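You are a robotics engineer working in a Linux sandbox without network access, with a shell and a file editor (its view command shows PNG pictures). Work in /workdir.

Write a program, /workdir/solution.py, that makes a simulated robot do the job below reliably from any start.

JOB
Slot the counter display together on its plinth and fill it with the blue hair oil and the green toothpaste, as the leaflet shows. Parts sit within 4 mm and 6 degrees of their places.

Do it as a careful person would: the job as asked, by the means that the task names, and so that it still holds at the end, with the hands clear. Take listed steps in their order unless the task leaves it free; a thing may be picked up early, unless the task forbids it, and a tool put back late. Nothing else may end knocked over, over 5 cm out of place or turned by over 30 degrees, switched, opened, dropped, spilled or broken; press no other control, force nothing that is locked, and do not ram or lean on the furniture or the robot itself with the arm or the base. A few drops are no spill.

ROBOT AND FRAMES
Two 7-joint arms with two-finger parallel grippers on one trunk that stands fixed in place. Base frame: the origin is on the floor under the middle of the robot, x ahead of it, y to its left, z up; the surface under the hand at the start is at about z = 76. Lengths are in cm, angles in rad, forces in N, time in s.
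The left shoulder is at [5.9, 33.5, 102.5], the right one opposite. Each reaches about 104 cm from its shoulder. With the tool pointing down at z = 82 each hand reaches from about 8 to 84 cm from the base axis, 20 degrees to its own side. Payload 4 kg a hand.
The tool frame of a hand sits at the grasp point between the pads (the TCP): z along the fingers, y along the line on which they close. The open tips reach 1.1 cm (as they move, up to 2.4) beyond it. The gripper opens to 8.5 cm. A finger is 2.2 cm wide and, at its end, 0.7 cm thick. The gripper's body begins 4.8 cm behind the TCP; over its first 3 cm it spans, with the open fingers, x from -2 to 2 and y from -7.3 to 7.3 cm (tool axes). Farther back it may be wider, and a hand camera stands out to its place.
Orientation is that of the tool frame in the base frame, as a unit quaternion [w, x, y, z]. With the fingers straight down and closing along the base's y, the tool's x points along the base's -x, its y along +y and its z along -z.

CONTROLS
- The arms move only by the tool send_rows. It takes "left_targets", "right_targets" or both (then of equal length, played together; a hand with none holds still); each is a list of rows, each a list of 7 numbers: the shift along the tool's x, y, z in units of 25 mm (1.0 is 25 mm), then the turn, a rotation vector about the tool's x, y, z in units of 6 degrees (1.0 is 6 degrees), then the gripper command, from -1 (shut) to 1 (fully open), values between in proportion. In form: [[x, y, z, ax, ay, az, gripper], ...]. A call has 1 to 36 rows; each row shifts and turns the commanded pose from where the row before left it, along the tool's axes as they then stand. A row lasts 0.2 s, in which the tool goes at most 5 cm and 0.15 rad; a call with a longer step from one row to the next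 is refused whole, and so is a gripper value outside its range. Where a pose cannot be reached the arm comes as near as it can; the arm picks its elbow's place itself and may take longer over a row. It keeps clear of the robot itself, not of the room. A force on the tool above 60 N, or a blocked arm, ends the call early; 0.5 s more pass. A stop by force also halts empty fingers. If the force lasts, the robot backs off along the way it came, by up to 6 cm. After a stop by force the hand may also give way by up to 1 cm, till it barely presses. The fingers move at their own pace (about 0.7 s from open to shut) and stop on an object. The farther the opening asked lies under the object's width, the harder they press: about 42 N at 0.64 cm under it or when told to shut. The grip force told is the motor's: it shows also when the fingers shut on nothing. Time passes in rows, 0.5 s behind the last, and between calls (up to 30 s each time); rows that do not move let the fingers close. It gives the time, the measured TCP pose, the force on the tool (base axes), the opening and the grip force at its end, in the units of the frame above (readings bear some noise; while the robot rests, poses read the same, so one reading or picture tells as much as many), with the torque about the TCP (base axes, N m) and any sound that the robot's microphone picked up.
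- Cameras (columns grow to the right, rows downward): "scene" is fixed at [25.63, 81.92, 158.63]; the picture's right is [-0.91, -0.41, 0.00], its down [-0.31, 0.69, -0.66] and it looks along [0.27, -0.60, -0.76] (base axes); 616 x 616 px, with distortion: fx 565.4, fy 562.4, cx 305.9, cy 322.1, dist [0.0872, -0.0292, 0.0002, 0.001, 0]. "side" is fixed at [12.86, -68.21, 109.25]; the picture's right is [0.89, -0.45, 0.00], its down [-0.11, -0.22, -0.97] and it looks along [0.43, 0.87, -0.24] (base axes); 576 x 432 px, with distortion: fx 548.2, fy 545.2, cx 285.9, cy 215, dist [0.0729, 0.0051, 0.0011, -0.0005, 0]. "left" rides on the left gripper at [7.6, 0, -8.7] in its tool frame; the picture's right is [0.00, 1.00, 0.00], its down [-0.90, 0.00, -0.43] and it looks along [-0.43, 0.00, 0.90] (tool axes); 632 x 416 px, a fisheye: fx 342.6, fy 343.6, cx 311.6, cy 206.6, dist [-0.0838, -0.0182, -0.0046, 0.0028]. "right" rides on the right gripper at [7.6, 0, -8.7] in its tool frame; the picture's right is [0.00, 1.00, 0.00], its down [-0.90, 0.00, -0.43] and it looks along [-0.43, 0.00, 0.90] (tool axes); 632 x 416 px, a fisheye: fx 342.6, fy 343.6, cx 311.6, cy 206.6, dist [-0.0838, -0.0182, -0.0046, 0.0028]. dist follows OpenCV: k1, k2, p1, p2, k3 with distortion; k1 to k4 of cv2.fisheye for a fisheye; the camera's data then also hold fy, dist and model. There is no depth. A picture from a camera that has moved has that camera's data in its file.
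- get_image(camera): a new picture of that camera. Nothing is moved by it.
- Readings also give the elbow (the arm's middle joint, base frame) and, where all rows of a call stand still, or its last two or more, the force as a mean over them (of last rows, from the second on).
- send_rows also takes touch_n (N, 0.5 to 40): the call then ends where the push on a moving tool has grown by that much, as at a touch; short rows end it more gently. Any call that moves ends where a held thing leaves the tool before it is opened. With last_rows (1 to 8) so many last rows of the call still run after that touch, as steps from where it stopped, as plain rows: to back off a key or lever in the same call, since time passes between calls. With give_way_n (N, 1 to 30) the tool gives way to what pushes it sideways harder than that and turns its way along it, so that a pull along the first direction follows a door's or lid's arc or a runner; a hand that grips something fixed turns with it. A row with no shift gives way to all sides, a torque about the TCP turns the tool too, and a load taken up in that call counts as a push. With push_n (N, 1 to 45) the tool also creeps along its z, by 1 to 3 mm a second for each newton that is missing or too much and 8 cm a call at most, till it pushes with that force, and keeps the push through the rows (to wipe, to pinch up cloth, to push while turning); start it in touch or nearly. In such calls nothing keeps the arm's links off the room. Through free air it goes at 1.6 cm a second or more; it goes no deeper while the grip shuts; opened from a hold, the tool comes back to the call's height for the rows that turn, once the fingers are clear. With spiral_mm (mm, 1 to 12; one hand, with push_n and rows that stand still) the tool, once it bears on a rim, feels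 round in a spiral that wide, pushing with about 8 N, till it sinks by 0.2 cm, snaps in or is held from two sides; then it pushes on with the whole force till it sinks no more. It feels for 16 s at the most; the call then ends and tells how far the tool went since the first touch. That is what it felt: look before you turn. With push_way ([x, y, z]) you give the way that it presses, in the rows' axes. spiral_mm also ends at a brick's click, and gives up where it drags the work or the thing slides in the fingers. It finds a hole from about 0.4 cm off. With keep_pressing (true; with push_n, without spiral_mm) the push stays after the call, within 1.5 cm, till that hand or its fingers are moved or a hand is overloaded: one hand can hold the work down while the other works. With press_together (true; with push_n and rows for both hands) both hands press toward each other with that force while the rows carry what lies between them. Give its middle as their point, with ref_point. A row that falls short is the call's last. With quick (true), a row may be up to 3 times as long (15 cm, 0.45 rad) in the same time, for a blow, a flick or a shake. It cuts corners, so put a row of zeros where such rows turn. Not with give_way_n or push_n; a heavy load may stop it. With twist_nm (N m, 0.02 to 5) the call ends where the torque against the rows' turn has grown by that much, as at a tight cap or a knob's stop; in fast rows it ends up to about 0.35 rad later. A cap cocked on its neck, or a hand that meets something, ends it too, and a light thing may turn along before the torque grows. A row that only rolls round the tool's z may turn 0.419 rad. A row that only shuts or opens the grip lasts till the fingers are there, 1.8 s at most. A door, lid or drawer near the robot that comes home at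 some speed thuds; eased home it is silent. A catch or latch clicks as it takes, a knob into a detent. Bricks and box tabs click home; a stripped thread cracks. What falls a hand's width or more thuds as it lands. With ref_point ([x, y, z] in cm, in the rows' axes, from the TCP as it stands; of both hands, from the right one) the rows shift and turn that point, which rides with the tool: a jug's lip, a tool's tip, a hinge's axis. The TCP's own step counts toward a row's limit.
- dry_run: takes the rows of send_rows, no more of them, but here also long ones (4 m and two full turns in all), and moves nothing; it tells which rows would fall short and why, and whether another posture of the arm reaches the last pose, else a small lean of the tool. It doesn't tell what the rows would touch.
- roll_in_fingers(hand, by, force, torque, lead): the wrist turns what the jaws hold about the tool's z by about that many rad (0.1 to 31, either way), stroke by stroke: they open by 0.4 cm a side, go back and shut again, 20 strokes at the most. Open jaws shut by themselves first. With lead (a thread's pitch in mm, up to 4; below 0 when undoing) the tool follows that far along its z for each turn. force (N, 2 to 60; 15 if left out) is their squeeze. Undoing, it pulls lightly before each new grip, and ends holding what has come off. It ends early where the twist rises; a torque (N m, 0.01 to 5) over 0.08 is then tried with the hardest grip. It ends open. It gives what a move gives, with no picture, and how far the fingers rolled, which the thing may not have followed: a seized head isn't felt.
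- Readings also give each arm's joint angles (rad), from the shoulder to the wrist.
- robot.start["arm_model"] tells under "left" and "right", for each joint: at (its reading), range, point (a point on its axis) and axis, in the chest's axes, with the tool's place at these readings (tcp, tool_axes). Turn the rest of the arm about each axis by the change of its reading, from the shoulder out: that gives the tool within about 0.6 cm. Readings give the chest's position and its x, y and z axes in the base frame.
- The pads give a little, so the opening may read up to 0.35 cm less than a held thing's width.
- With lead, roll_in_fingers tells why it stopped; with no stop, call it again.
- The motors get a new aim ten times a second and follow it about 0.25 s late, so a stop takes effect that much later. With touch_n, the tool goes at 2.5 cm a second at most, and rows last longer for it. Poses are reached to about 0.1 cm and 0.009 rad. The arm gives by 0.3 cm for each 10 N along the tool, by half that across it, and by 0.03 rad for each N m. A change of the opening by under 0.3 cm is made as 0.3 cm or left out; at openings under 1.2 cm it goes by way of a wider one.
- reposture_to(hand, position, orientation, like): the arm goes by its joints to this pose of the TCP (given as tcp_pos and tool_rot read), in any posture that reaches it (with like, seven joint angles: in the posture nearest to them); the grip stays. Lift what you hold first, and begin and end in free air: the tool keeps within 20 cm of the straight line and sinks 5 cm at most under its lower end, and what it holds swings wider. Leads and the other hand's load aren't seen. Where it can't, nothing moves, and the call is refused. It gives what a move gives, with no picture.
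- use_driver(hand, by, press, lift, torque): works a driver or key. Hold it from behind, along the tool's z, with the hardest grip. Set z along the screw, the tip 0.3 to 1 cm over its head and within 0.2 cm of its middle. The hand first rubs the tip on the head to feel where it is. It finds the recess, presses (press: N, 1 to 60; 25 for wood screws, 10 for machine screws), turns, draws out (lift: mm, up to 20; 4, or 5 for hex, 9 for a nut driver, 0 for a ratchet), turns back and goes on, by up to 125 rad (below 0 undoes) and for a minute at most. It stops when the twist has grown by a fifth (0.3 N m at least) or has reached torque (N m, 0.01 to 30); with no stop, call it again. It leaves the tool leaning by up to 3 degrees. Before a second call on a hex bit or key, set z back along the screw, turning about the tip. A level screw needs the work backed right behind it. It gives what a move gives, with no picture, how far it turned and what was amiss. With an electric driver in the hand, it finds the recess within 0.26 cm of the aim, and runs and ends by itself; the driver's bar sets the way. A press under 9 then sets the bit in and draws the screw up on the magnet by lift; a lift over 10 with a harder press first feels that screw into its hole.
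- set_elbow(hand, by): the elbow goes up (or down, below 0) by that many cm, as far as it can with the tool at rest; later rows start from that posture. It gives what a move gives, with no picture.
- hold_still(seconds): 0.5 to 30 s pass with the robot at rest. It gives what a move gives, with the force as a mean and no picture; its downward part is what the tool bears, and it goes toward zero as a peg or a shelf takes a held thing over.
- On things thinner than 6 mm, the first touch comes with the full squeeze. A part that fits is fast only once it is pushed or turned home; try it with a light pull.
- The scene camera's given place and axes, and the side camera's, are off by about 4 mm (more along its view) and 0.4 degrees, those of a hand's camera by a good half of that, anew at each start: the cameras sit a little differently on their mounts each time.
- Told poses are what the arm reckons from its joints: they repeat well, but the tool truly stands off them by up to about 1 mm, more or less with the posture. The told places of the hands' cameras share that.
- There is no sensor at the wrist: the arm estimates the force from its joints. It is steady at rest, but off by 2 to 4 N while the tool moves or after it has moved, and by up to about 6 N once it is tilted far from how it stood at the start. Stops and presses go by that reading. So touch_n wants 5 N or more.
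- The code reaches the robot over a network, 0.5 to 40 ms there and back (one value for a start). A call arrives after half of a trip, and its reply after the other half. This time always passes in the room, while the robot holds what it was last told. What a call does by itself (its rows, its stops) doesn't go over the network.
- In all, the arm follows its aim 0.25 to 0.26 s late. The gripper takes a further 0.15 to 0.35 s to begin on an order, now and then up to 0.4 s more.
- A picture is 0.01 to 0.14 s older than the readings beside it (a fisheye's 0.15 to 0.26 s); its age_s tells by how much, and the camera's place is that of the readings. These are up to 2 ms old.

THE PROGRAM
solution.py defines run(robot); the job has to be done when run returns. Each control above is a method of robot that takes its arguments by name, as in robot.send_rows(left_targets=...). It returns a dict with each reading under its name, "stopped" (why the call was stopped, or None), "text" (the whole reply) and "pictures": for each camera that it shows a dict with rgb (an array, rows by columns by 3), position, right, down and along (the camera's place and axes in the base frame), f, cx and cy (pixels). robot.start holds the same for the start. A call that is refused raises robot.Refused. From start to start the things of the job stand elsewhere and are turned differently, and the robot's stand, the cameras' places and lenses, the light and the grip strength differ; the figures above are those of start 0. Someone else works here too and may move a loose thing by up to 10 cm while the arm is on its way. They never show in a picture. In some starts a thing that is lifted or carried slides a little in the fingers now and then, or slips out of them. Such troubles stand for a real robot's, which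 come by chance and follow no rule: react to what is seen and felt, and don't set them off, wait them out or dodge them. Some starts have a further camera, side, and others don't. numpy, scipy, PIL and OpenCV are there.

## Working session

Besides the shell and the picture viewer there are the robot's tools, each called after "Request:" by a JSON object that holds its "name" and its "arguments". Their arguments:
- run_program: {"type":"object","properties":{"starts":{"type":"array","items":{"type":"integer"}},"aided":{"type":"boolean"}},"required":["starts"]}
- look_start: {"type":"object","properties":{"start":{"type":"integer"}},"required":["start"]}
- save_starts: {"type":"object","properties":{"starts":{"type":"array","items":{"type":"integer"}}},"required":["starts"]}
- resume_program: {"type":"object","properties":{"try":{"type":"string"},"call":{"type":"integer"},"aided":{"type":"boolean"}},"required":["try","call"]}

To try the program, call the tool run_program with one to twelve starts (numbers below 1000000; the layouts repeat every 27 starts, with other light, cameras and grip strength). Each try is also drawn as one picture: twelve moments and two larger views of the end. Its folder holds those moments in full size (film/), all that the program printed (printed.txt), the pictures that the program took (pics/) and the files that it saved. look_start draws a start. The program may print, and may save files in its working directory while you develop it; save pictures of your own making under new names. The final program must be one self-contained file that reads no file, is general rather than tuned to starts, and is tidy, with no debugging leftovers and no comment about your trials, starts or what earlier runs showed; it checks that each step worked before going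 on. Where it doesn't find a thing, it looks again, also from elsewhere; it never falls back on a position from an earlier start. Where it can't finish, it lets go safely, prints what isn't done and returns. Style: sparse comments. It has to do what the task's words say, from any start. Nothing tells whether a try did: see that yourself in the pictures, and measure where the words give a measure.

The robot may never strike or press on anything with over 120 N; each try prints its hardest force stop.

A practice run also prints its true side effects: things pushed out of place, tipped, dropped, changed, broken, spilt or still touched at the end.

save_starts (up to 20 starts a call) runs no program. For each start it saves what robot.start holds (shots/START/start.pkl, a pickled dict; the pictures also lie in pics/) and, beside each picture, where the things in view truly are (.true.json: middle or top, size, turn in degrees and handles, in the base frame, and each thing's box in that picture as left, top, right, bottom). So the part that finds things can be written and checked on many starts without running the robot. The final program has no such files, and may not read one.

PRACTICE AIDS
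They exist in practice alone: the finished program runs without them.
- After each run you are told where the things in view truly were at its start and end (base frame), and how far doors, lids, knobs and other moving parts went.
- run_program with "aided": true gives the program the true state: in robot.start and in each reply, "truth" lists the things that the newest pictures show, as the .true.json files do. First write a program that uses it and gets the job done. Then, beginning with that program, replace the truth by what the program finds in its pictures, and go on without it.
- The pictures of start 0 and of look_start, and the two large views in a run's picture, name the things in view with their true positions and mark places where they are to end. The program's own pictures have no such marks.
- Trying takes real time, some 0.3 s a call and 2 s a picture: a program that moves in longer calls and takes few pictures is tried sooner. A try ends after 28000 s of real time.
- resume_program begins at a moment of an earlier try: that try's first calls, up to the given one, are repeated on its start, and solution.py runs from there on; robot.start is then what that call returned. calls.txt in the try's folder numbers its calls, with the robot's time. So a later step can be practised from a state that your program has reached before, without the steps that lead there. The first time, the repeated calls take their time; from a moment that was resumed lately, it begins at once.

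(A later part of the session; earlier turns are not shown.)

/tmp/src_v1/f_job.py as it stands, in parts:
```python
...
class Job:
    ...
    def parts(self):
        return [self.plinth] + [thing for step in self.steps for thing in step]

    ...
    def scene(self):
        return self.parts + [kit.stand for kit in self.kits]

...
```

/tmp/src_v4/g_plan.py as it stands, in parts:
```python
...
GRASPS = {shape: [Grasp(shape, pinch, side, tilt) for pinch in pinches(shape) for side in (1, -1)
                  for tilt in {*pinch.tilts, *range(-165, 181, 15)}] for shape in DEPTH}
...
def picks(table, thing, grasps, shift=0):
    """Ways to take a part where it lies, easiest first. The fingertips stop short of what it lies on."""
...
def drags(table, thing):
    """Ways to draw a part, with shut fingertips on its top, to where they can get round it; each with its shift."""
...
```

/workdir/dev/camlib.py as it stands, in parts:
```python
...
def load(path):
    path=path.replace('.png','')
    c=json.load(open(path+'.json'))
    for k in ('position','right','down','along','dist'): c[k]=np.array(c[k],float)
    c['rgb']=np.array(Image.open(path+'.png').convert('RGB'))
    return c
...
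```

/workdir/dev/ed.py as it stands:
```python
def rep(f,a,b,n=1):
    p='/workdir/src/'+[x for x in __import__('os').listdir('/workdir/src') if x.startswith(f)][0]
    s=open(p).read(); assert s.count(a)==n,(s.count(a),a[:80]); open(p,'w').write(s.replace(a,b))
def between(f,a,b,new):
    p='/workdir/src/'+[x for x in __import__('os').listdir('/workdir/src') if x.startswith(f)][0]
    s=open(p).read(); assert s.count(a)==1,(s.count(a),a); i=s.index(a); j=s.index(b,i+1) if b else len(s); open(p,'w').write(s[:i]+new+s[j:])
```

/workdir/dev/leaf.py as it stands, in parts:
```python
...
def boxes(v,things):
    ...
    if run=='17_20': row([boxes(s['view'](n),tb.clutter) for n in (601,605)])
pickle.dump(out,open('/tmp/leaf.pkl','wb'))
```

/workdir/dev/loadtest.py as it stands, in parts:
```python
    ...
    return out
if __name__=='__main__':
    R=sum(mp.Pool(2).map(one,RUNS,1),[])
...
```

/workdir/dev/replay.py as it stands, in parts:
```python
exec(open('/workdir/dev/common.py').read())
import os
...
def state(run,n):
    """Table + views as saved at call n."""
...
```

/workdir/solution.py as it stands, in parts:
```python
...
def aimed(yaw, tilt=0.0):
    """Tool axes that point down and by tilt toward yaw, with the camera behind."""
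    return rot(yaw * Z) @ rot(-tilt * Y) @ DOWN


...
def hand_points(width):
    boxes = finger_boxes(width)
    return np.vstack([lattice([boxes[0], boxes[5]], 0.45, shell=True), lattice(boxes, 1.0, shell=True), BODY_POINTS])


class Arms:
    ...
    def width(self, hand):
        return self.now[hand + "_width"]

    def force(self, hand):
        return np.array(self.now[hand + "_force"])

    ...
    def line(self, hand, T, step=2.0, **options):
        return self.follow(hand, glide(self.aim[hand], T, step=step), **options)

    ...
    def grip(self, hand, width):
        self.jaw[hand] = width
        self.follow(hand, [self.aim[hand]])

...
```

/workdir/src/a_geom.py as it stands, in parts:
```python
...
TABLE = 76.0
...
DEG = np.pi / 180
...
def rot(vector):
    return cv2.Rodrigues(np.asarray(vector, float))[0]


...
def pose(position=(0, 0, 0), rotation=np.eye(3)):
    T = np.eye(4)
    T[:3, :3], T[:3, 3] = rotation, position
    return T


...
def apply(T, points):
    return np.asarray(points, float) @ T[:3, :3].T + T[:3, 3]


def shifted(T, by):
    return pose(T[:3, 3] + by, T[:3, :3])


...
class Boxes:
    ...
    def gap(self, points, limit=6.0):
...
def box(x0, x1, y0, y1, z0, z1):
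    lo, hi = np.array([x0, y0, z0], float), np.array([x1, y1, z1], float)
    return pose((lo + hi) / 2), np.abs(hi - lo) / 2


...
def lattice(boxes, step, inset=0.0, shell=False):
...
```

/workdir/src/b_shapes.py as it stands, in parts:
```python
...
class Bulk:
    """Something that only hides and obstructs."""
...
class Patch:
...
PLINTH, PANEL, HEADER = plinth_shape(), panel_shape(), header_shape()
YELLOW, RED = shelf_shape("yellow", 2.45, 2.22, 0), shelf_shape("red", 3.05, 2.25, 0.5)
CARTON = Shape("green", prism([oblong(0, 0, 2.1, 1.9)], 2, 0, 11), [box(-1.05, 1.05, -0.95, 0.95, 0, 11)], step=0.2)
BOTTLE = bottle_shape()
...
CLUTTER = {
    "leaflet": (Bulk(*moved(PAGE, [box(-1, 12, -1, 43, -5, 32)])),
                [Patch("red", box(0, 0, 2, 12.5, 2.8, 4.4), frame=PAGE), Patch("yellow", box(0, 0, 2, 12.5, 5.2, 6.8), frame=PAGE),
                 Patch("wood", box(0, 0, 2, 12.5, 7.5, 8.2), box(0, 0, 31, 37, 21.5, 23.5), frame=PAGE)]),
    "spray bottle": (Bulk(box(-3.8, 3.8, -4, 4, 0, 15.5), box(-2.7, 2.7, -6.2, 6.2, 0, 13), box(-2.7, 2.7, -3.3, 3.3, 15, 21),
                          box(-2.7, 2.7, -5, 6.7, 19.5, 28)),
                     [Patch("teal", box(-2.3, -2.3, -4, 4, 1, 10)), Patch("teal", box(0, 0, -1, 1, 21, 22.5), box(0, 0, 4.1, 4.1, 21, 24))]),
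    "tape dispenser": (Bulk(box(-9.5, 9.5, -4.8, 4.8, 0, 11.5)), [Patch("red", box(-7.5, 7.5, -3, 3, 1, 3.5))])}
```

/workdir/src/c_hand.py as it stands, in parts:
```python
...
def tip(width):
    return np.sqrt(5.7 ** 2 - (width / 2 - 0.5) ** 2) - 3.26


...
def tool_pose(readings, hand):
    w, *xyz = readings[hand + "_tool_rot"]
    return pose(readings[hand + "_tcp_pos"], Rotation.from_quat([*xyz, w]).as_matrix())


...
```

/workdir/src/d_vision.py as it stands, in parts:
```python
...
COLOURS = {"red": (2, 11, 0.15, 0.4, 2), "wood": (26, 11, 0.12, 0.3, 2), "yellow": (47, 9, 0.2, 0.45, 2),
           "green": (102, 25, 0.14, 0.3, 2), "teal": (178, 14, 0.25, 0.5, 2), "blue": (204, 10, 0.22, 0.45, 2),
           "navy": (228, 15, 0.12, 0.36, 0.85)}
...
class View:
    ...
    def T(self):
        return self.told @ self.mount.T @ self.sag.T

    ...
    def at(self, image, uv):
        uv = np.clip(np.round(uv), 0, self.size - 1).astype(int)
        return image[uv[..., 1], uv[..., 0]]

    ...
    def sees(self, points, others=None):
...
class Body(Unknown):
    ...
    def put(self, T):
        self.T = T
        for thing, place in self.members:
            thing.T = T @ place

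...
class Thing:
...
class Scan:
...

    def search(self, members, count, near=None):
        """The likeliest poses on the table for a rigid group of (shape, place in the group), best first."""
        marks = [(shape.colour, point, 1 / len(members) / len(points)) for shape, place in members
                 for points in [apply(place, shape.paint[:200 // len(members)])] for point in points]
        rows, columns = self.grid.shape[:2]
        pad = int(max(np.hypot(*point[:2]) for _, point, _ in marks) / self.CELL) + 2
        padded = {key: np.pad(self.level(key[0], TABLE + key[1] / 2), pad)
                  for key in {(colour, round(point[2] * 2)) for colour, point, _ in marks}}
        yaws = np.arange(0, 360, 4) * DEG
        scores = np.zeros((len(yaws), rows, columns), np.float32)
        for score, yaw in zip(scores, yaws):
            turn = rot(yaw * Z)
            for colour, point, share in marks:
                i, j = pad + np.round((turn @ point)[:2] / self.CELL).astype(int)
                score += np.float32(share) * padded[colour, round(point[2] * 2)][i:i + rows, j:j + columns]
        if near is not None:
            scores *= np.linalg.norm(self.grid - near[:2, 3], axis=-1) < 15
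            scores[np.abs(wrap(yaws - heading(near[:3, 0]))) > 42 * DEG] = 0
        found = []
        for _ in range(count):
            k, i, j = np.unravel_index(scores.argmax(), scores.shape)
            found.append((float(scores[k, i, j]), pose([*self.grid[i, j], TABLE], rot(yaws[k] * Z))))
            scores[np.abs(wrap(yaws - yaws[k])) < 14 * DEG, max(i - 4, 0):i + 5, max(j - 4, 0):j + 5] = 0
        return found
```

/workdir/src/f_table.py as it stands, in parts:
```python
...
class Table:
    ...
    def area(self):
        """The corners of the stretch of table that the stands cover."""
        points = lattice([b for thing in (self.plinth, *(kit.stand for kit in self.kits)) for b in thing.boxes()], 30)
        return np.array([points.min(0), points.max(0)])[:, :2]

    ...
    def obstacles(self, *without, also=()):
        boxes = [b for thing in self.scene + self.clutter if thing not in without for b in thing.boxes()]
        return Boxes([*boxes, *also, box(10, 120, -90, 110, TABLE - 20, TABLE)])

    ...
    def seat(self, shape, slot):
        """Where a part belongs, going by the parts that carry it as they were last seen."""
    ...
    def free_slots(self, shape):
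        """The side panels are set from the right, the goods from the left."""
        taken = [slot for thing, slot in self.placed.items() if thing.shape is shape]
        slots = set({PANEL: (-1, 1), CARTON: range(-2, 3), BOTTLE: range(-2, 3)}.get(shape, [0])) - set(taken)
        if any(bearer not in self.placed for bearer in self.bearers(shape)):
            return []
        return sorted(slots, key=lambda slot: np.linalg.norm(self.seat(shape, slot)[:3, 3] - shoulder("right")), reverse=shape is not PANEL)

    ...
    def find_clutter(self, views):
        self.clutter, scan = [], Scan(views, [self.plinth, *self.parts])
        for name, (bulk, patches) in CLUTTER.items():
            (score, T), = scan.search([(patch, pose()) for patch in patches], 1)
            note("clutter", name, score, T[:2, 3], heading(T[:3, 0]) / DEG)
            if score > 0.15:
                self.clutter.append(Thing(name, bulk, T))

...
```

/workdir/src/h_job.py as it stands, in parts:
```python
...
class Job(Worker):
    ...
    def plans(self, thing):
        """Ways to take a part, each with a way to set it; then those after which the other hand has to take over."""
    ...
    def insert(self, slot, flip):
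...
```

View /tmp/o.png

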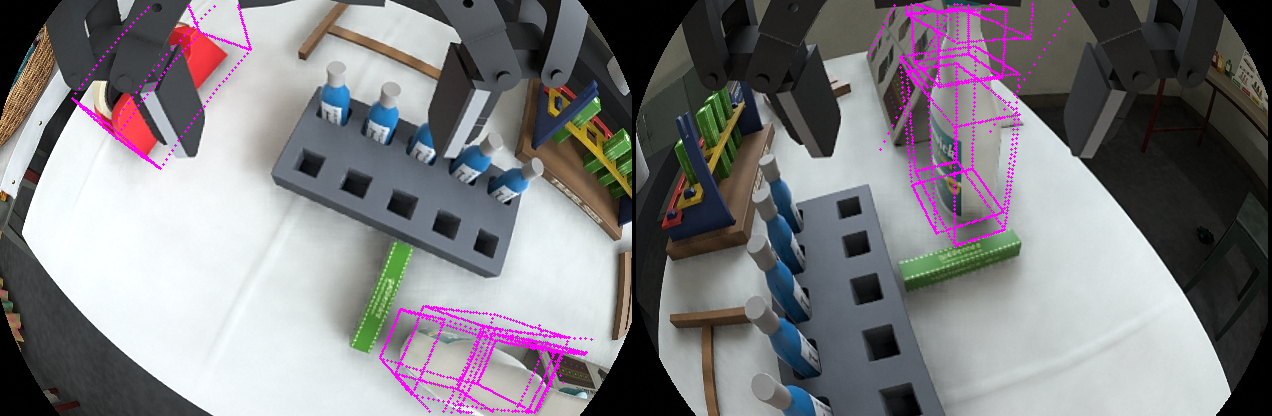

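```bash
cd /workdir; cat > /tmp/t3.py <<'E'
import sys; sys.path.insert(0,'/workdir/dev')
from replay import *
np.set_printoptions(precision=2,suppress=True,linewidth=200)
L=pickle.load(open('/tmp/leaf.pkl','rb'))
for run,(n,cl) in list(L.items())[::2]:
    s=state(run,n); T=cl[0][1]; c=pose(T[:3,3]+[7.4,-11.4,0],rot(3.3*DEG*Z)); out=[]
    vs=[s['view'](n) for n,c_ in s['pics'][:10]]
    for pts in (lattice([box(-2.6,-2.6,-3,3,1,10)],.4),lattice([box(0,0,-1,1,21,22.5)],.4)):
        h=[v.at(v.hsv,uv[ok]) for v in vs for uv,ok in [v.sees(apply(c,pts))] if ok.any()]
        out+=[len(h),np.percentile(np.vstack(h),[30,50,70],axis=0).T if h else '']
    print(run,*[str(o).replace('\n','') for o in out])
E
python3 /tmp/t3.py | tr -s ' '
```

```text
17_20 7 [[158.27 178.08 182.5 ] [ 0.25 0.33 0.39] [ 0.39 0.45 0.52]] 1 [[176.77 177.28 177.44] [ 0.58 0.6 0.63] [ 0.34 0.36 0.36]]
16_22 8 [[132.12 161.08 170.03] [ 0.19 0.25 0.3 ] [ 0.39 0.44 0.52]] 1 [[172.96 174.57 176.29] [ 0.54 0.58 0.63] [ 0.27 0.32 0.33]]
14_53 5 [[135.36 162.5 169.97] [ 0.21 0.28 0.34] [ 0.39 0.46 0.53]] 1 [[166.55 167.06 167.46] [ 0.49 0.51 0.51] [ 0.29 0.31 0.31]]
13_37 7 [[138.41 167.83 175.43] [ 0.2 0.27 0.33] [ 0.47 0.55 0.65]] 0 
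12_8 8 [[127.28 160.42 170.51] [ 0.18 0.26 0.32] [ 0.47 0.57 0.67]] 0 
12_19 7 [[108.58 159.74 171.68] [ 0.17 0.25 0.32] [ 0.48 0.54 0.65]] 0 
11_7 7 [[136.77 172.99 179.81] [ 0.15 0.22 0.3 ] [ 0.48 0.58 0.68]] 0 
11_5 6 [[ 93.03 157.93 169.2 ] [ 0.17 0.24 0.3 ] [ 0.44 0.51 0.59]] 0 
10_3 7 [[145.07 168.63 174.84] [ 0.17 0.24 0.29] [ 0.42 0.48 0.56]] 1 [[181.81 181.91 182. ] [ 0.67 0.68 0.68] [ 0.64 0.65 0.66]]
```

```bash
cd /workdir; python3 - <<'E'
import sys; sys.path.insert(0,'dev')
from ed import *
rep('d','"teal": (178, 14, 0.25, 0.5, 2)','"teal": (170, 17, 0.12, 0.3, 2)')
rep('b','''[Patch("teal", box(-2.3, -2.3, -4, 4, 1, 10)), Patch("teal", box(0, 0, -1, 1, 21, 22.5), box(0, 0, 4.1, 4.1, 21, 24))]''',
'''[Patch("teal", *(box(x, x, s * y, s * y, 1, 10) for x, y in ((-2.9, 1), (-2.4, 3), (-1.7, 4.3), (-1.1, 4.9)) for s in (1, -1)))]''')
rep('b','''[Patch("red", box(-7.5, 7.5, -3, 3, 1, 3.5))]''','''[Patch("red", *(box(-8, 8, y, y, 0.5, 4.5) for y in (-2.8, 2.8)))]''')
rep('f','''            (score, T), = scan.search([(patch, pose()) for patch in patches], 1)
''','''            beside = self.clutter[0].T if self.clutter and name == "spray bottle" else None
            (score, T), = scan.search([(patch, pose()) for patch in patches], 1, beside, 22)
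''')
rep('d','count, near=None):','count, near=None, radius=15):')
rep('d','axis=-1) < 15\n','axis=-1) < radius\n')
E
python3 dev/leaf.py | tr -s ' ' | sed -E 's/ \.[0-9]+\[-?0?\.5? +-?0?\.5? ?\][04]//g'
```

```text
17_20 .25[ 4. -10.]44 .57[ -2. -54.5]-8 .40[ 6.5 -10.5]32 .74[ -4. -54.5]0
17_17 .13[ 7. -11.5]-32 .67[ -1.5 -57. ]-16 .33[ 8. -10.5]20 .77[ -4.5 -56. ]160
16_22 .38[ 0. -0.5]4 .28[ 8. -11.]16 .64[ -5. -55.5]-4 .40[ 8. -10.5]20 .70[ -5.5 -55. ]176
16_21 .31[ 8. -10.5]8 .57[ -6. -56.]160 .45[ 7.5 -10.5]8 .67[ -5. -56.]160
14_53 .17[ 8.5 -10. ]32 .71[ -4. -55.5]164 .40[ 8. -10.5]20 .76[ -4. -55.5]164
13_39 .33[ 8.5 -11. ]20 .65[ -4. -56.5]160 .37[ 8. -10.5]20 .69[ -5. -56.5]168
13_37 .35[ 6.5 -10.5]24 .66[ -3. -56.5]168 .50[ 7.5 -10.5]20 .72[ -4. -55.5]164
13_31 .42[ 8. -10.5]20 .62[ -4. -56.]168 .53[ 8. -10.]20 .69[ -4.5 -55.5]164
12_8 .20[ 9. -12.5]-32 .50[ -4.5 -54.5]-8 .37[ 7.5 -11. ]8 .66[ -5.5 -54. ]-4
12_24 .28[ 8.5 -9.5]32 .72[ -4.5 -55. ]164 .41[ 7.5 -10.5]12 .76[ -5. -55.5]168
12_19 .29[ 8.5 -12. ]24 .74[ -3.5 -57.5]-16 .40[ 7.5 -12.5]8 .78[ -4. -57.5]164
12_11 .40[ 7. -10.5]20 .64[ -3. -56.]168 .53[ 7. -10.5]20 .71[ -5. -56.]168
11_7 .39[ 6.5 -10. ]-24 .57[ -5. -54.]-4 .44[ 7.5 -11. ]12 .66[ -5. -54.]-4
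11_6 .22[ 9. -11.]44 .70[ -4. -54.]-4 .35[ 8. -11.]20 .77[ -4. -54.]-4
11_5 .17[ 7. -11.5]-8 .75[ -4. -56.]164 .35[ 7.5 -11. ]12 .78[ -4. -56.]164
11_16 .44[ 7.5 -10.5]20 .74[ -5. -55.5]-12 .48[ 7.5 -10.5]20 .80[ -5. -55.5]168
10_3 .43[ 8. -11.]12 .65[ -4.5 -53.5]176 .45[ 8. -11.]16 .70[ -4.5 -53.5]176
10_0 .36[ 7.5 -11. ]8 .63[ -4. -57.]-8 .48[ 7.5 -11. ]8 .70[ -4. -57.]172
```

```bash
cd /workdir; python3 - <<'E'
import sys; sys.path.insert(0,'dev')
from ed import *
between('b','    "spray bottle": (Bulk','                     [Patch("teal"','''    "spray bottle": (Bulk(box(-4, 4, -4.5, 4.5, 0, 28), box(-2.8, 2.8, -6.6, 6.6, 0, 28)),
''')
rep('f','if score > 0.15:','if score > 0.1:')
E
cat > dev/mc.py <<'E'
"""mc SHAPES N: share of random drop places with a plan"""
import sys,time,collections; sys.path.insert(0,'/workdir/dev')
from replay import *
class J(Job):
    def __init__(s,tb): s.table=tb
res=collections.defaultdict(collections.Counter); L=pickle.load(open('/tmp/leaf.pkl','rb')); want=sys.argv[1].split(','); N=int(sys.argv[2]); bad=[]
SN={PANEL:'panel',YELLOW:'yellow',RED:'red',CARTON:'carton',BOTTLE:'bottle',HEADER:'header'}
for i,(run,(n,cl)) in enumerate(L.items()):
    tb=state(run,n)['tb']; job=J(tb); tb.placed={}; tb.clutter=[Thing(k,CLUTTER[k][0],T) for k,T in cl]
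    for k in tb.kits[1:]: k.put(k.stand.T)
    for step in tb.steps: step.sort(key=lambda t:-t.T[1,3])
    for step in tb.steps:
      for j,th in enumerate(step):
        sh=th.shape; slot=tb.free_slots(sh)[0]; seat=tb.seat(sh,slot); home=th.middle; ob=tb.obstacles(th); done=0; rng=np.random.default_rng([i,tb.parts.index(th)])
        rest=[(t,t.T) for t in step[j+1:]] if sh is not PANEL else []
        for (t,_),sl in zip(rest,tb.free_slots(sh)): t.T=tb.seat(sh,sl); tb.placed[t]=sl
        for _ in range(3000*(SN[sh] in want)):
            if done>=N: break
            R=rot(rng.uniform(0,7)*Z)@{PANEL:rot(rng.choice([-1,1])*np.pi/2*Y),YELLOW:np.eye(3),RED:np.eye(3)}.get(sh,rot(np.pi/2*X))
            s=rng.random(); p=s*home+(1-s)*apply(seat,sh.middle)+rng.normal(0,6,3)
            T=pose(p,R)@pose(-sh.middle); T=shifted(T,(TABLE-apply(T,sh.points)[:,2].min())*Z)
            if ob.gap(apply(T,sh.hull))<-.01 or p[0]<tb.area[0,0]: continue
            th.T=T; done+=1; t=time.time()
            r='plan' if any(job.plans(th)) else 'notaker' if picks(tb,th,GRASPS[sh]) else 'drag' if any(True for _ in drags(tb,th)) else 'none'
            res[SN[sh]][r]+=1
            if r!='plan': bad.append((run,r,tb.scene.index(th),[t.T for t in tb.scene],{tb.scene.index(t):s for t,s in tb.placed.items()},cl))
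        for t,T in rest: t.T=T; del tb.placed[t]
        th.T=seat; tb.placed[th]=slot
for k,v in res.items(): print(k,dict(v))
pickle.dump(bad,open(f'/tmp/bad_{want[0]}.pkl','wb'))
E
cat > dev/badplot.py <<'E'
import sys; sys.path.insert(0,'/workdir/dev')
from replay import *
def load(b):
    run,r,k,Ts,pl,cl=b; tb=Table(); tb.clutter=[Thing(n,CLUTTER[n][0],T) for n,T in cl]
    for t,T in zip(tb.scene,Ts): t.T=T
    tb.placed={tb.scene[i]:s for i,s in pl.items()}; return tb,tb.scene[k]
def plot(B):
    ims=[]
    for i,b in enumerate(B):
        tb,th=load(b); im=np.full((170,230,3),255,np.uint8); o=th.middle
        for t in tb.clutter+tb.scene[::-1]+[th]:
            for bx in t.boxes():
                p=lattice([bx],100); cv2.polylines(im,[cv2.convexHull(np.int32(np.c_[115-4*(p[:,1]-o[1]),85-4*(p[:,0]-o[0])]))],True,(255,0,0) if t is th else (0,0,0) if p[:,2].max()>81 else (170,170,170))
        cv2.putText(im,f'{i} {b[1]} {o[0]:.0f},{o[1]:.0f}',(2,165),0,.4,(0,0,255)); ims.append(np.pad(im,((1,1),(1,1),(0,0))))
    ims+=[0*ims[0]]*(-len(ims)%6); Image.fromarray(np.vstack([np.hstack(ims[i:i+6]) for i in range(0,len(ims),6)])).save('/tmp/o.png')
if __name__=='__main__': plot([b for n in sys.argv[1:] for b in pickle.load(open(f'/tmp/bad_{n}.pkl','rb'))][:24])
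E
(timeout 560 python3 dev/mc.py carton 2 & timeout 560 python3 dev/mc.py bottle 2; wait); python3 dev/badplot.py bottle carton
```

```text
bottle {'plan': 165, 'drag': 15}Traceback (most recent call last):
  File "/workdir/dev/badplot.py", line 16, in <module>
    if __name__=='__main__': plot([b for n in sys.argv[1:] for b in pickle.load(open(f'/tmp/bad_{n}.pkl','rb'))][:24])
                                                                                ~~~~^^^^^^^^^^^^^^^^^^^^^^^^^^
FileNotFoundError: [Errno 2] No such file or directory: '/tmp/bad_carton.pkl'
```

View /tmp/o.png

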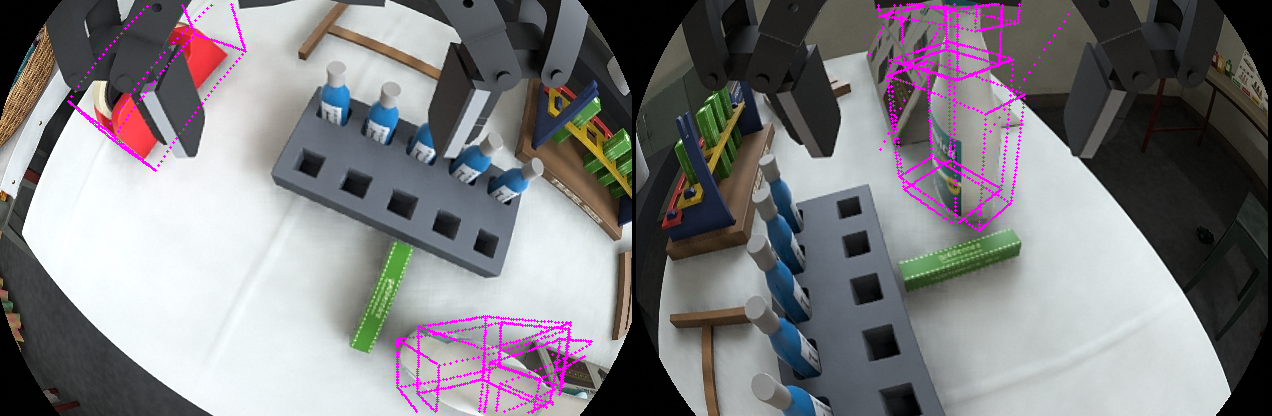

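```bash
cd /workdir; export OMP_NUM_THREADS=1 OPENBLAS_NUM_THREADS=1; (timeout 570 python3 dev/mc.py carton 1 & timeout 570 python3 dev/mc.py yellow,red,panel,header 1; wait); python3 dev/badplot.py carton bottle
```

```text
panel {'plan': 35, 'drag': 1}
yellow {'plan': 15, 'drag': 3}
red {'plan': 18}
header {'plan': 17, 'none': 1}
carton {'plan': 71, 'drag': 16, 'none': 3}
```

View /tmp/o.png

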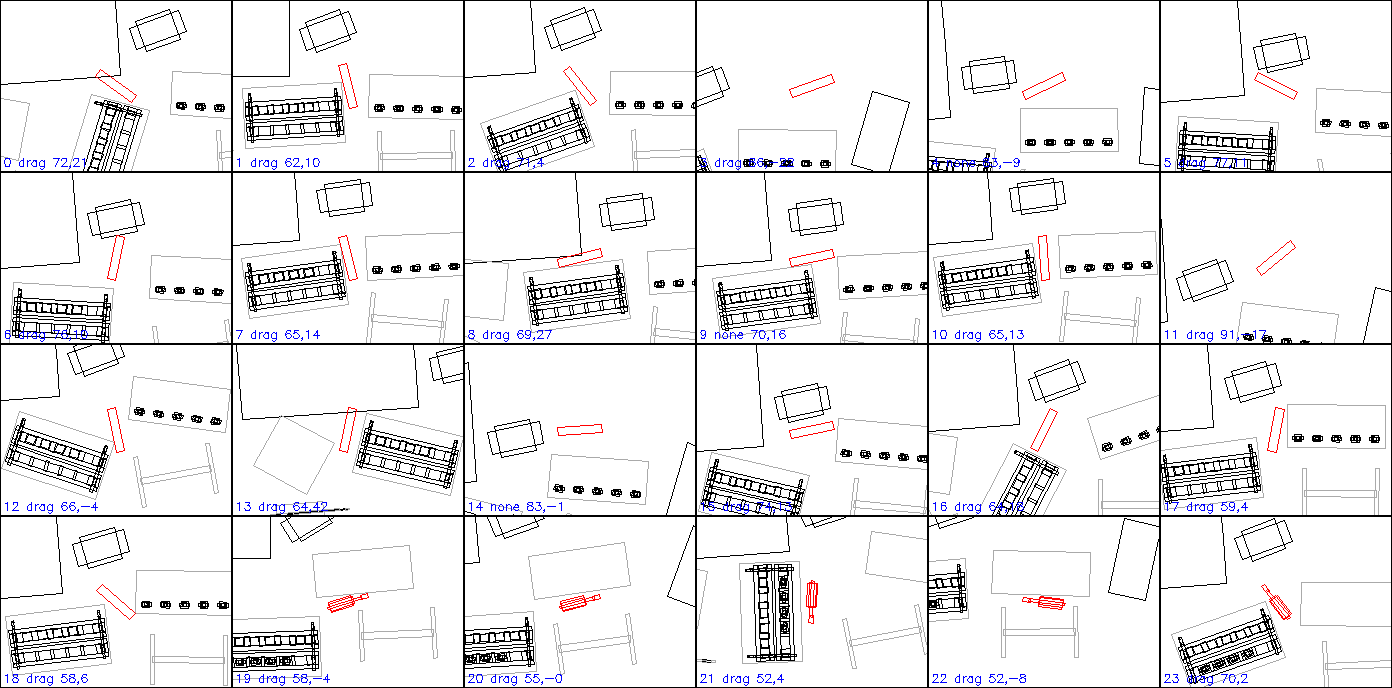

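```bash
cd /workdir; cat > /tmp/t4.py <<'E'
import sys; sys.path.insert(0,'/workdir/dev')
from replay import *
np.set_printoptions(precision=2,suppress=True,linewidth=200)
for run,n,R,nm,h in (('17_20',605,[*range(583,588),*range(656,661)],'paste','right'),('17_17',752,[*range(756,760)],'oil','left')):
    s=state(run,n); k=0
    for name,a,c in s['calls']:
        k+=name!='start' and c is not None
        if k in R and c and name=='send_rows':
            tr=c['truth']['things'] if isinstance(c['truth'],dict) else c['truth']; T=tool_pose(c,h)
            print(k,len(a[h+'_targets']),round(c['clock'],1),'tip',apply(T,tip(0)*Z),'z',T[:3,2],'y',T[:3,1],c[h+'_force'],[(t['centre'],round(t['yaw'])) for t in tr if nm in t['name'] and t['tilt']>45],(c['stopped'] or '')[:18])
E
python3 /tmp/t4.py | tr -s ' '
```

```text
583 36 932.3 tip [ 75.18 -7.32 108.95] z [ 0.3 0.52 -0.8 ] y [-0.95 0.24 -0.2 ] [0.6, 0.9, 1.2] [([77.1, -3.9, 77.0], -170)] 
584 19 936.6 tip [77.84 -3.71 80.92] z [ 0.32 0.56 -0.77] y [-0.87 0.5 -0. ] [1.8, 1.0, 1.2] [([77.1, -3.9, 77.0], -170)] 
585 12 939.2 tip [77.78 -3.74 78.78] z [ 0.32 0.56 -0.77] y [-0.87 0.5 -0. ] [1.9, -0.5, 2.4] [([77.1, -3.9, 77.0], 98)] stopped in row 11 
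586 16 943.0 tip [ 77.9 -11. 76.68] z [ 0.32 0.57 -0.76] y [-0.87 0.49 -0. ] [0.1, 6.0, 8.8] [([77.1, -5.0, 76.9], -83)] 
587 5 944.5 tip [ 77.91 -11.56 81.1 ] z [ 0.32 0.56 -0.76] y [-0.87 0.5 -0. ] [1.9, 0.9, -0.6] [([77.1, -5.0, 76.9], -83)] 
656 36 1108.2 tip [76. -7.68 82.08] z [ 0.16 0.28 -0.95] y [-0.95 0.29 -0.07] [1.4, -0.3, 1.1] [([77.1, -5.0, 76.9], -83)] 
657 4 1109.5 tip [77.76 -5.24 80.63] z [ 0.17 0.29 -0.94] y [-0.87 0.5 -0. ] [1.4, 0.2, 1.0] [([77.1, -5.0, 76.9], -83)] 
658 12 1112.5 tip [77.77 -5.22 78.25] z [ 0.18 0.29 -0.94] y [-0.87 0.5 -0. ] [1.2, 0.9, 2.3] [([77.1, -5.0, 76.9], -83)] stopped in row 12 
659 8 1114.6 tip [77.78 -9.25 76.78] z [ 0.17 0.3 -0.94] y [-0.87 0.5 0. ] [1.9, 1.1, 1.1] [([77.1, -5.0, 76.9], -83)] 
660 5 1116.2 tip [77.75 -9.19 81.73] z [ 0.17 0.29 -0.94] y [-0.87 0.5 -0. ] [2.2, 1.4, 1.0] [([77.1, -5.0, 76.9], -83)] 
756 9 1227.8 tip [58.15 16.74 80.82] z [ 0. 0. -1.] y [-0.87 0.5 -0. ] [-1.8, -0.2, 2.2] [([58.6, 16.6, 76.9], -97)] 
757 12 1230.9 tip [58.2 16.68 77.85] z [ 0. 0. -1.] y [-0.87 0.5 -0. ] [1.1, -0.3, 2.2] [([58.6, 16.6, 76.9], -97)] stopped in row 12 
758 4 1232.2 tip [57. 16.19 77.84] z [ 0.01 -0. -1. ] y [-0.87 0.5 -0.01] [2.6, -0.8, 5.9] [([57.4, 16.1, 76.9], -97)] 
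759 5 1233.8 tip [56.96 16.21 82.5 ] z [ 0. -0.01 -1. ] y [-0.87 0.5 -0.01] [-1.1, -0.5, 2.2] [([57.4, 16.1, 76.9], -97)] 
```

```bash
cd /workdir; cat src/*.py > solution.py; cat >> solution.py <<'E'

def note(*a,**k): pass
def run(robot):
    np.set_printoptions(precision=2,suppress=True)
    A=Arms(robot); h='right'
    def tr(name,p):
        t=robot.get_image(camera=h)['truth']; t=t['things'] if isinstance(t,dict) else t
        return min((x for x in t if name in x['name']),key=lambda x:np.linalg.norm(np.array(x['centre'])-p))
    def st(): A.rest(); return f"w{A.width(h):.2f} f{A.now[h+'_grasp_force']:.0f} z{A.force(h)[2]:.0f}"
    t0=robot.start['truth']; t0=t0['things'] if isinstance(t0,dict) else t0
    pl=np.array([x for x in t0 if 'plinth' in x['name']][0]['centre']); top=78.2
    for name,zg,w,shut,dy in (('paste',9.6,1.9,1.65,-3),('oil',9.6,1.5,.8,5)):
        c=max((x for x in t0 if name in x['name']),key=lambda x:x['centre'][1])
        T=pose((*c['centre'][:2],76.6+zg+1.2),aimed(c['yaw']*DEG+np.pi))
        A.jaw[h]=3.3; A.line(h,shifted(T,8*Z)); A.line(h,T,.7); A.grip(h,shut); A.line(h,shifted(T,14*Z),1)
        P=pose((pl[0]-5,pl[1]+dy,top+6.5),aimed(0,62*DEG)); A.line(h,shifted(P,12*Z)); A.line(h,P,.7,touch_n=8); A.grip(h,4); A.line(h,shifted(P,8*Z))
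        A.line(h,pose((pl[0],pl[1]+dy,top+12),aimed(0,0)))
        p=np.array([pl[0],pl[1]+dy,top+1])
        for lean in (15,25,35,-25):
            c=tr(name,p); p=np.array(c['centre']); wd=1.9 if name=='paste' else 2.7; ht=2.1 if name=='paste' else 1.9
            a=abs(lean)*DEG; ext=wd*np.cos(a)+ht*np.sin(a); op=ext+.8
            R=rot(lean*DEG*X)@aimed(0,0); G=pose(p,R)@pose(-(tip(wd)-1)*Z)
            low=apply(G,hand_points(round(op,1)))[:,2].min(); G=G@pose(-(top+.05-low)/np.cos(a)*Z)
            A.jaw[h]=op; A.line(h,shifted(G,5*Z)); s=A.line(h,G,.5,touch_n=10); out=[name,lean,p,c['tilt'],bool(s),f'ext{ext:.2f}']
            for j in ([x for x in np.arange(1.65,ext-.1,.35)][::-1] if name=='paste' else [2.0]): A.grip(h,j); out.append(f'{j:.2f}:'+st())
            A.line(h,shifted(G,4*Z),.5); out.append('up '+st()); out.append(tr(name,p)['centre']); A.line(h,shifted(G,.3*Z),.5,touch_n=8); A.grip(h,op); A.line(h,shifted(G,7*Z))
            print(*out)
        A.line(h,pose((55,0,105),aimed(0,0)))
E
```

```text
(no output)
```

Request:
{"name": "run_program", "arguments": {"starts": [20], "aided": true}}

```text
start 20: the program ran to its end; ended at 124 s after 122 calls; force stops 0; side effects: none; picture: runs/018_start20/film.png
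truly, at the start (base frame, cm): display plinth middle [46.8, 15.1, 77.1], turned -88.0 degrees; blue side panel middle [55.8, 43.8, 84.8], turned -61.0 degrees; blue side panel middle [59.6, 36.8, 84.8], turned -61.0 degrees; red shelf middle [46.4, -17.0, 77.8], turned -88.0 degrees; yellow shelf middle [54.0, -16.7, 77.8], turned -88.0 degrees; header card middle [41.4, 46.7, 80.2], turned -78.0 degrees; blue hair oil bottle middle [61.9, 1.2, 81.8], turned -85.0 degrees; green toothpaste carton middle [67.8, 1.7, 82.1], turned -85.0 degrees; blue hair oil bottle middle [62.3, -3.6, 81.8], turned -85.0 degrees; green toothpaste carton middle [68.3, -3.0, 82.1], turned -85.0 degrees; blue hair oil bottle middle [62.8, -8.4, 81.8], turned -85.0 degrees; green toothpaste carton middle [68.7, -7.8, 82.1], turned -85.0 degrees; blue hair oil bottle middle [63.2, -13.2, 81.8], turned -85.0 degrees; green toothpaste carton middle [69.2, -12.6, 82.1], turned -85.0 degrees; blue hair oil bottle middle [63.7, -17.9, 81.8], turned -85.0 degrees; green toothpaste carton middle [69.7, -17.4, 82.1], turned -85.0 degrees
truly, at the end (base frame, cm): display plinth middle [46.8, 15.1, 77.1], turned -88.0 degrees; blue side panel middle [55.8, 43.8, 84.8], turned -61.0 degrees; blue side panel middle [59.6, 36.8, 84.8], turned -61.0 degrees; red shelf middle [46.4, -17.0, 77.8], turned -88.0 degrees; yellow shelf middle [54.0, -16.7, 77.8], turned -88.0 degrees; header card middle [41.4, 46.7, 80.2], turned -78.0 degrees; blue hair oil bottle middle [61.9, 1.2, 81.8], turned -85.0 degrees; green toothpaste carton middle [67.8, 1.7, 82.1], turned -85.0 degrees; blue hair oil bottle middle [62.3, -3.6, 81.8], turned -85.0 degrees; green toothpaste carton middle [68.3, -3.0,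 82.1], turned -85.0 degrees; blue hair oil bottle middle [62.8, -8.4, 81.8], turned -85.0 degrees; green toothpaste carton middle [68.7, -7.8, 82.1], turned -85.0 degrees; blue hair oil bottle middle [63.2, -13.2, 81.8], turned -85.0 degrees; green toothpaste carton middle [69.2, -12.6, 82.1], turned -85.0 degrees; blue hair oil bottle middle [63.7, -17.9, 81.8], turned -85.0 degrees; green toothpaste carton middle [69.7, -17.4, 82.1], turned -85.0 degrees
paste 15 [67.8  1.7 82.1] 0 True ext2.38 2.00:w2.00 f0 z1 1.65:w1.66 f0 z1 up w1.66 f0 z1 [67.8, 1.7, 82.1]
paste 25 [67.8  1.7 82.1] 0 True ext2.61 2.35:w2.41 f0 z1 2.00:w2.00 f0 z1 1.65:w1.66 f0 z1 up w1.66 f0 z1 [67.8, 1.7, 82.1]
paste 35 [67.8  1.7 82.1] 0 True ext2.76 2.35:w2.41 f0 z1 2.00:w1.96 f0 z1 1.65:w1.66 f0 z1 up w1.66 f0 z1 [67.8, 1.7, 82.1]
paste -25 [67.8  1.7 82.1] 0 True ext2.61 2.35:w2.37 f0 z1 2.00:w1.96 f0 z1 1.65:w1.66 f0 z1 up w1.66 f0 z1 [67.8, 1.7, 82.1]
oil 15 [61.9  1.2 81.8] 0 True ext3.10 2.00:w1.96 f0 z1 up w1.96 f0 z1 [61.9, 1.2, 81.8]
oil 25 [61.9  1.2 81.8] 0 True ext3.25 2.00:w1.96 f0 z1 up w1.96 f0 z1 [61.9, 1.2, 81.8]
oil 35 [61.9  1.2 81.8] 0 True ext3.30 2.00:w1.96 f0 z1 up w1.96 f0 z1 [61.9, 1.2, 81.8]
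oil -25 [61.9  1.2 81.8] 0 True ext3.25 2.00:w1.96 f0 z1 up w1.96 f0 z1 [61.9, 1.2, 81.8]
```

```bash
cd /workdir; sed -i "s/aimed(c\['yaw'\]\*DEG+np.pi)/aimed(c['yaw']*DEG)/" solution.py; sed -n 1,6p runs/018_start20/calls.txt | cut -c1-200
```

```text
1 3.3 s send_rows
2 4.0 s send_rows
3 5.3 s send_rows
4 6.0 s send_rows
5 9.2 s send_rows
6 14.5 s send_rows
```

Request:
{"name": "run_program", "arguments": {"starts": [3], "aided": true}}

```text
start 3: the program ran to its end; ended at 183 s after 122 calls; force stops 0; side effects: none; picture: runs/019_start3/film.png
truly, at the start (base frame, cm): display plinth middle [48.0, 20.2, 77.1], turned -83.0 degrees; blue side panel middle [48.9, 49.7, 84.8], turned -106.0 degrees; blue side panel middle [46.7, 42.0, 84.8], turned -106.0 degrees; red shelf middle [39.2, -12.4, 77.8], turned -90.0 degrees; yellow shelf middle [46.8, -12.5, 77.8], turned -90.0 degrees; header card middle [32.3, 42.5, 80.2], turned -73.0 degrees; blue hair oil bottle middle [56.9, -1.8, 81.8], turned -91.0 degrees; green toothpaste carton middle [62.9, -1.8, 82.1], turned -91.0 degrees; blue hair oil bottle middle [56.8, -6.6, 81.8], turned -91.0 degrees; green toothpaste carton middle [62.8, -6.6, 82.1], turned -91.0 degrees; blue hair oil bottle middle [56.8, -11.4, 81.8], turned -91.0 degrees; green toothpaste carton middle [62.8, -11.4, 82.1], turned -91.0 degrees; blue hair oil bottle middle [56.7, -16.2, 81.8], turned -91.0 degrees; green toothpaste carton middle [62.7, -16.2, 82.1], turned -91.0 degrees; blue hair oil bottle middle [56.7, -21.0, 81.8], turned -91.0 degrees; green toothpaste carton middle [62.7, -21.0, 82.1], turned -91.0 degrees
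truly, at the end (base frame, cm): display plinth middle [48.0, 20.2, 77.1], turned -83.0 degrees; blue side panel middle [48.9, 49.7, 84.8], turned -106.0 degrees; blue side panel middle [46.7, 42.0, 84.8], turned -106.0 degrees; red shelf middle [39.2, -12.4, 77.8], turned -90.0 degrees; yellow shelf middle [46.8, -12.5, 77.8], turned -90.0 degrees; header card middle [32.3, 42.5, 80.2], turned -73.0 degrees; blue hair oil bottle middle [63.5, 10.9, 76.9], turned -100.0 degrees; green toothpaste carton middle [53.2, 3.4, 77.0], turned -53.0 degrees; blue hair oil bottle middle [62.0, 0.7, 81.8], turned -96.0 degrees; green toothpaste carton middle [67.8, 0.3, 82.1], turned -97.0 degrees; blue hair oil bottle middle [61.2, -3.9, 81.8], turned -96.0 degrees; green toothpaste carton middle [67.2, -4.6, 82.1], turned -97.0 degrees; blue hair oil bottle middle [60.6, -8.6, 81.8], turned -95.0 degrees; green toothpaste carton middle [66.7, -9.2, 82.1], turned -97.0 degrees; blue hair oil bottle middle [60.1, -13.4, 81.8], turned -96.0 degrees; green toothpaste carton middle [66.1, -14.0, 82.1], turned -97.0 degrees
paste 15 [53.2  3.4 77. ] 90 False ext2.38 2.00:w2.03 f0 z2 1.65:w1.65 f0 z2 up w1.65 f0 z-2 [53.2, 3.4, 77.0]
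paste 25 [53.2  3.4 77. ] 90 False ext2.61 2.35:w2.32 f0 z-0 2.00:w2.03 f0 z-0 1.65:w1.65 f0 z-0 up w1.65 f0 z-0 [53.2, 3.4, 77.0]
paste 35 [53.2  3.4 77. ] 90 False ext2.76 2.35:w2.32 f0 z1 2.00:w2.03 f0 z1 1.65:w1.65 f0 z1 up w1.65 f0 z0 [53.2, 3.4, 77.0]
paste -25 [53.2  3.4 77. ] 90 True ext2.61 2.35:w2.32 f0 z-2 2.00:w2.03 f0 z-1 1.65:w1.65 f0 z-1 up w1.65 f0 z-1 [53.2, 3.4, 77.0]
oil 15 [62.8  3.3 76.9] 90 True ext3.10 2.00:w2.00 f1 z7 up w2.99 f28 z35 [62.8, 1.3, 82.0]
oil 25 [62.3  1.3 82. ] 8 True ext3.25 2.00:w1.88 f5 z16 up w2.00 f10 z45 [62.3, 1.7, 82.0]
oil 35 [61.8  1.2 81.9] 3 True ext3.30 2.00:w2.32 f20 z1 up w2.41 f22 z30 [61.8, 2.2, 81.9]
oil -25 [61.6  2.1 81.8] 0 True ext3.25 2.00:w3.07 f38 z0 up w3.07 f38 z-3 [61.7, 1.4, 82.2]
```

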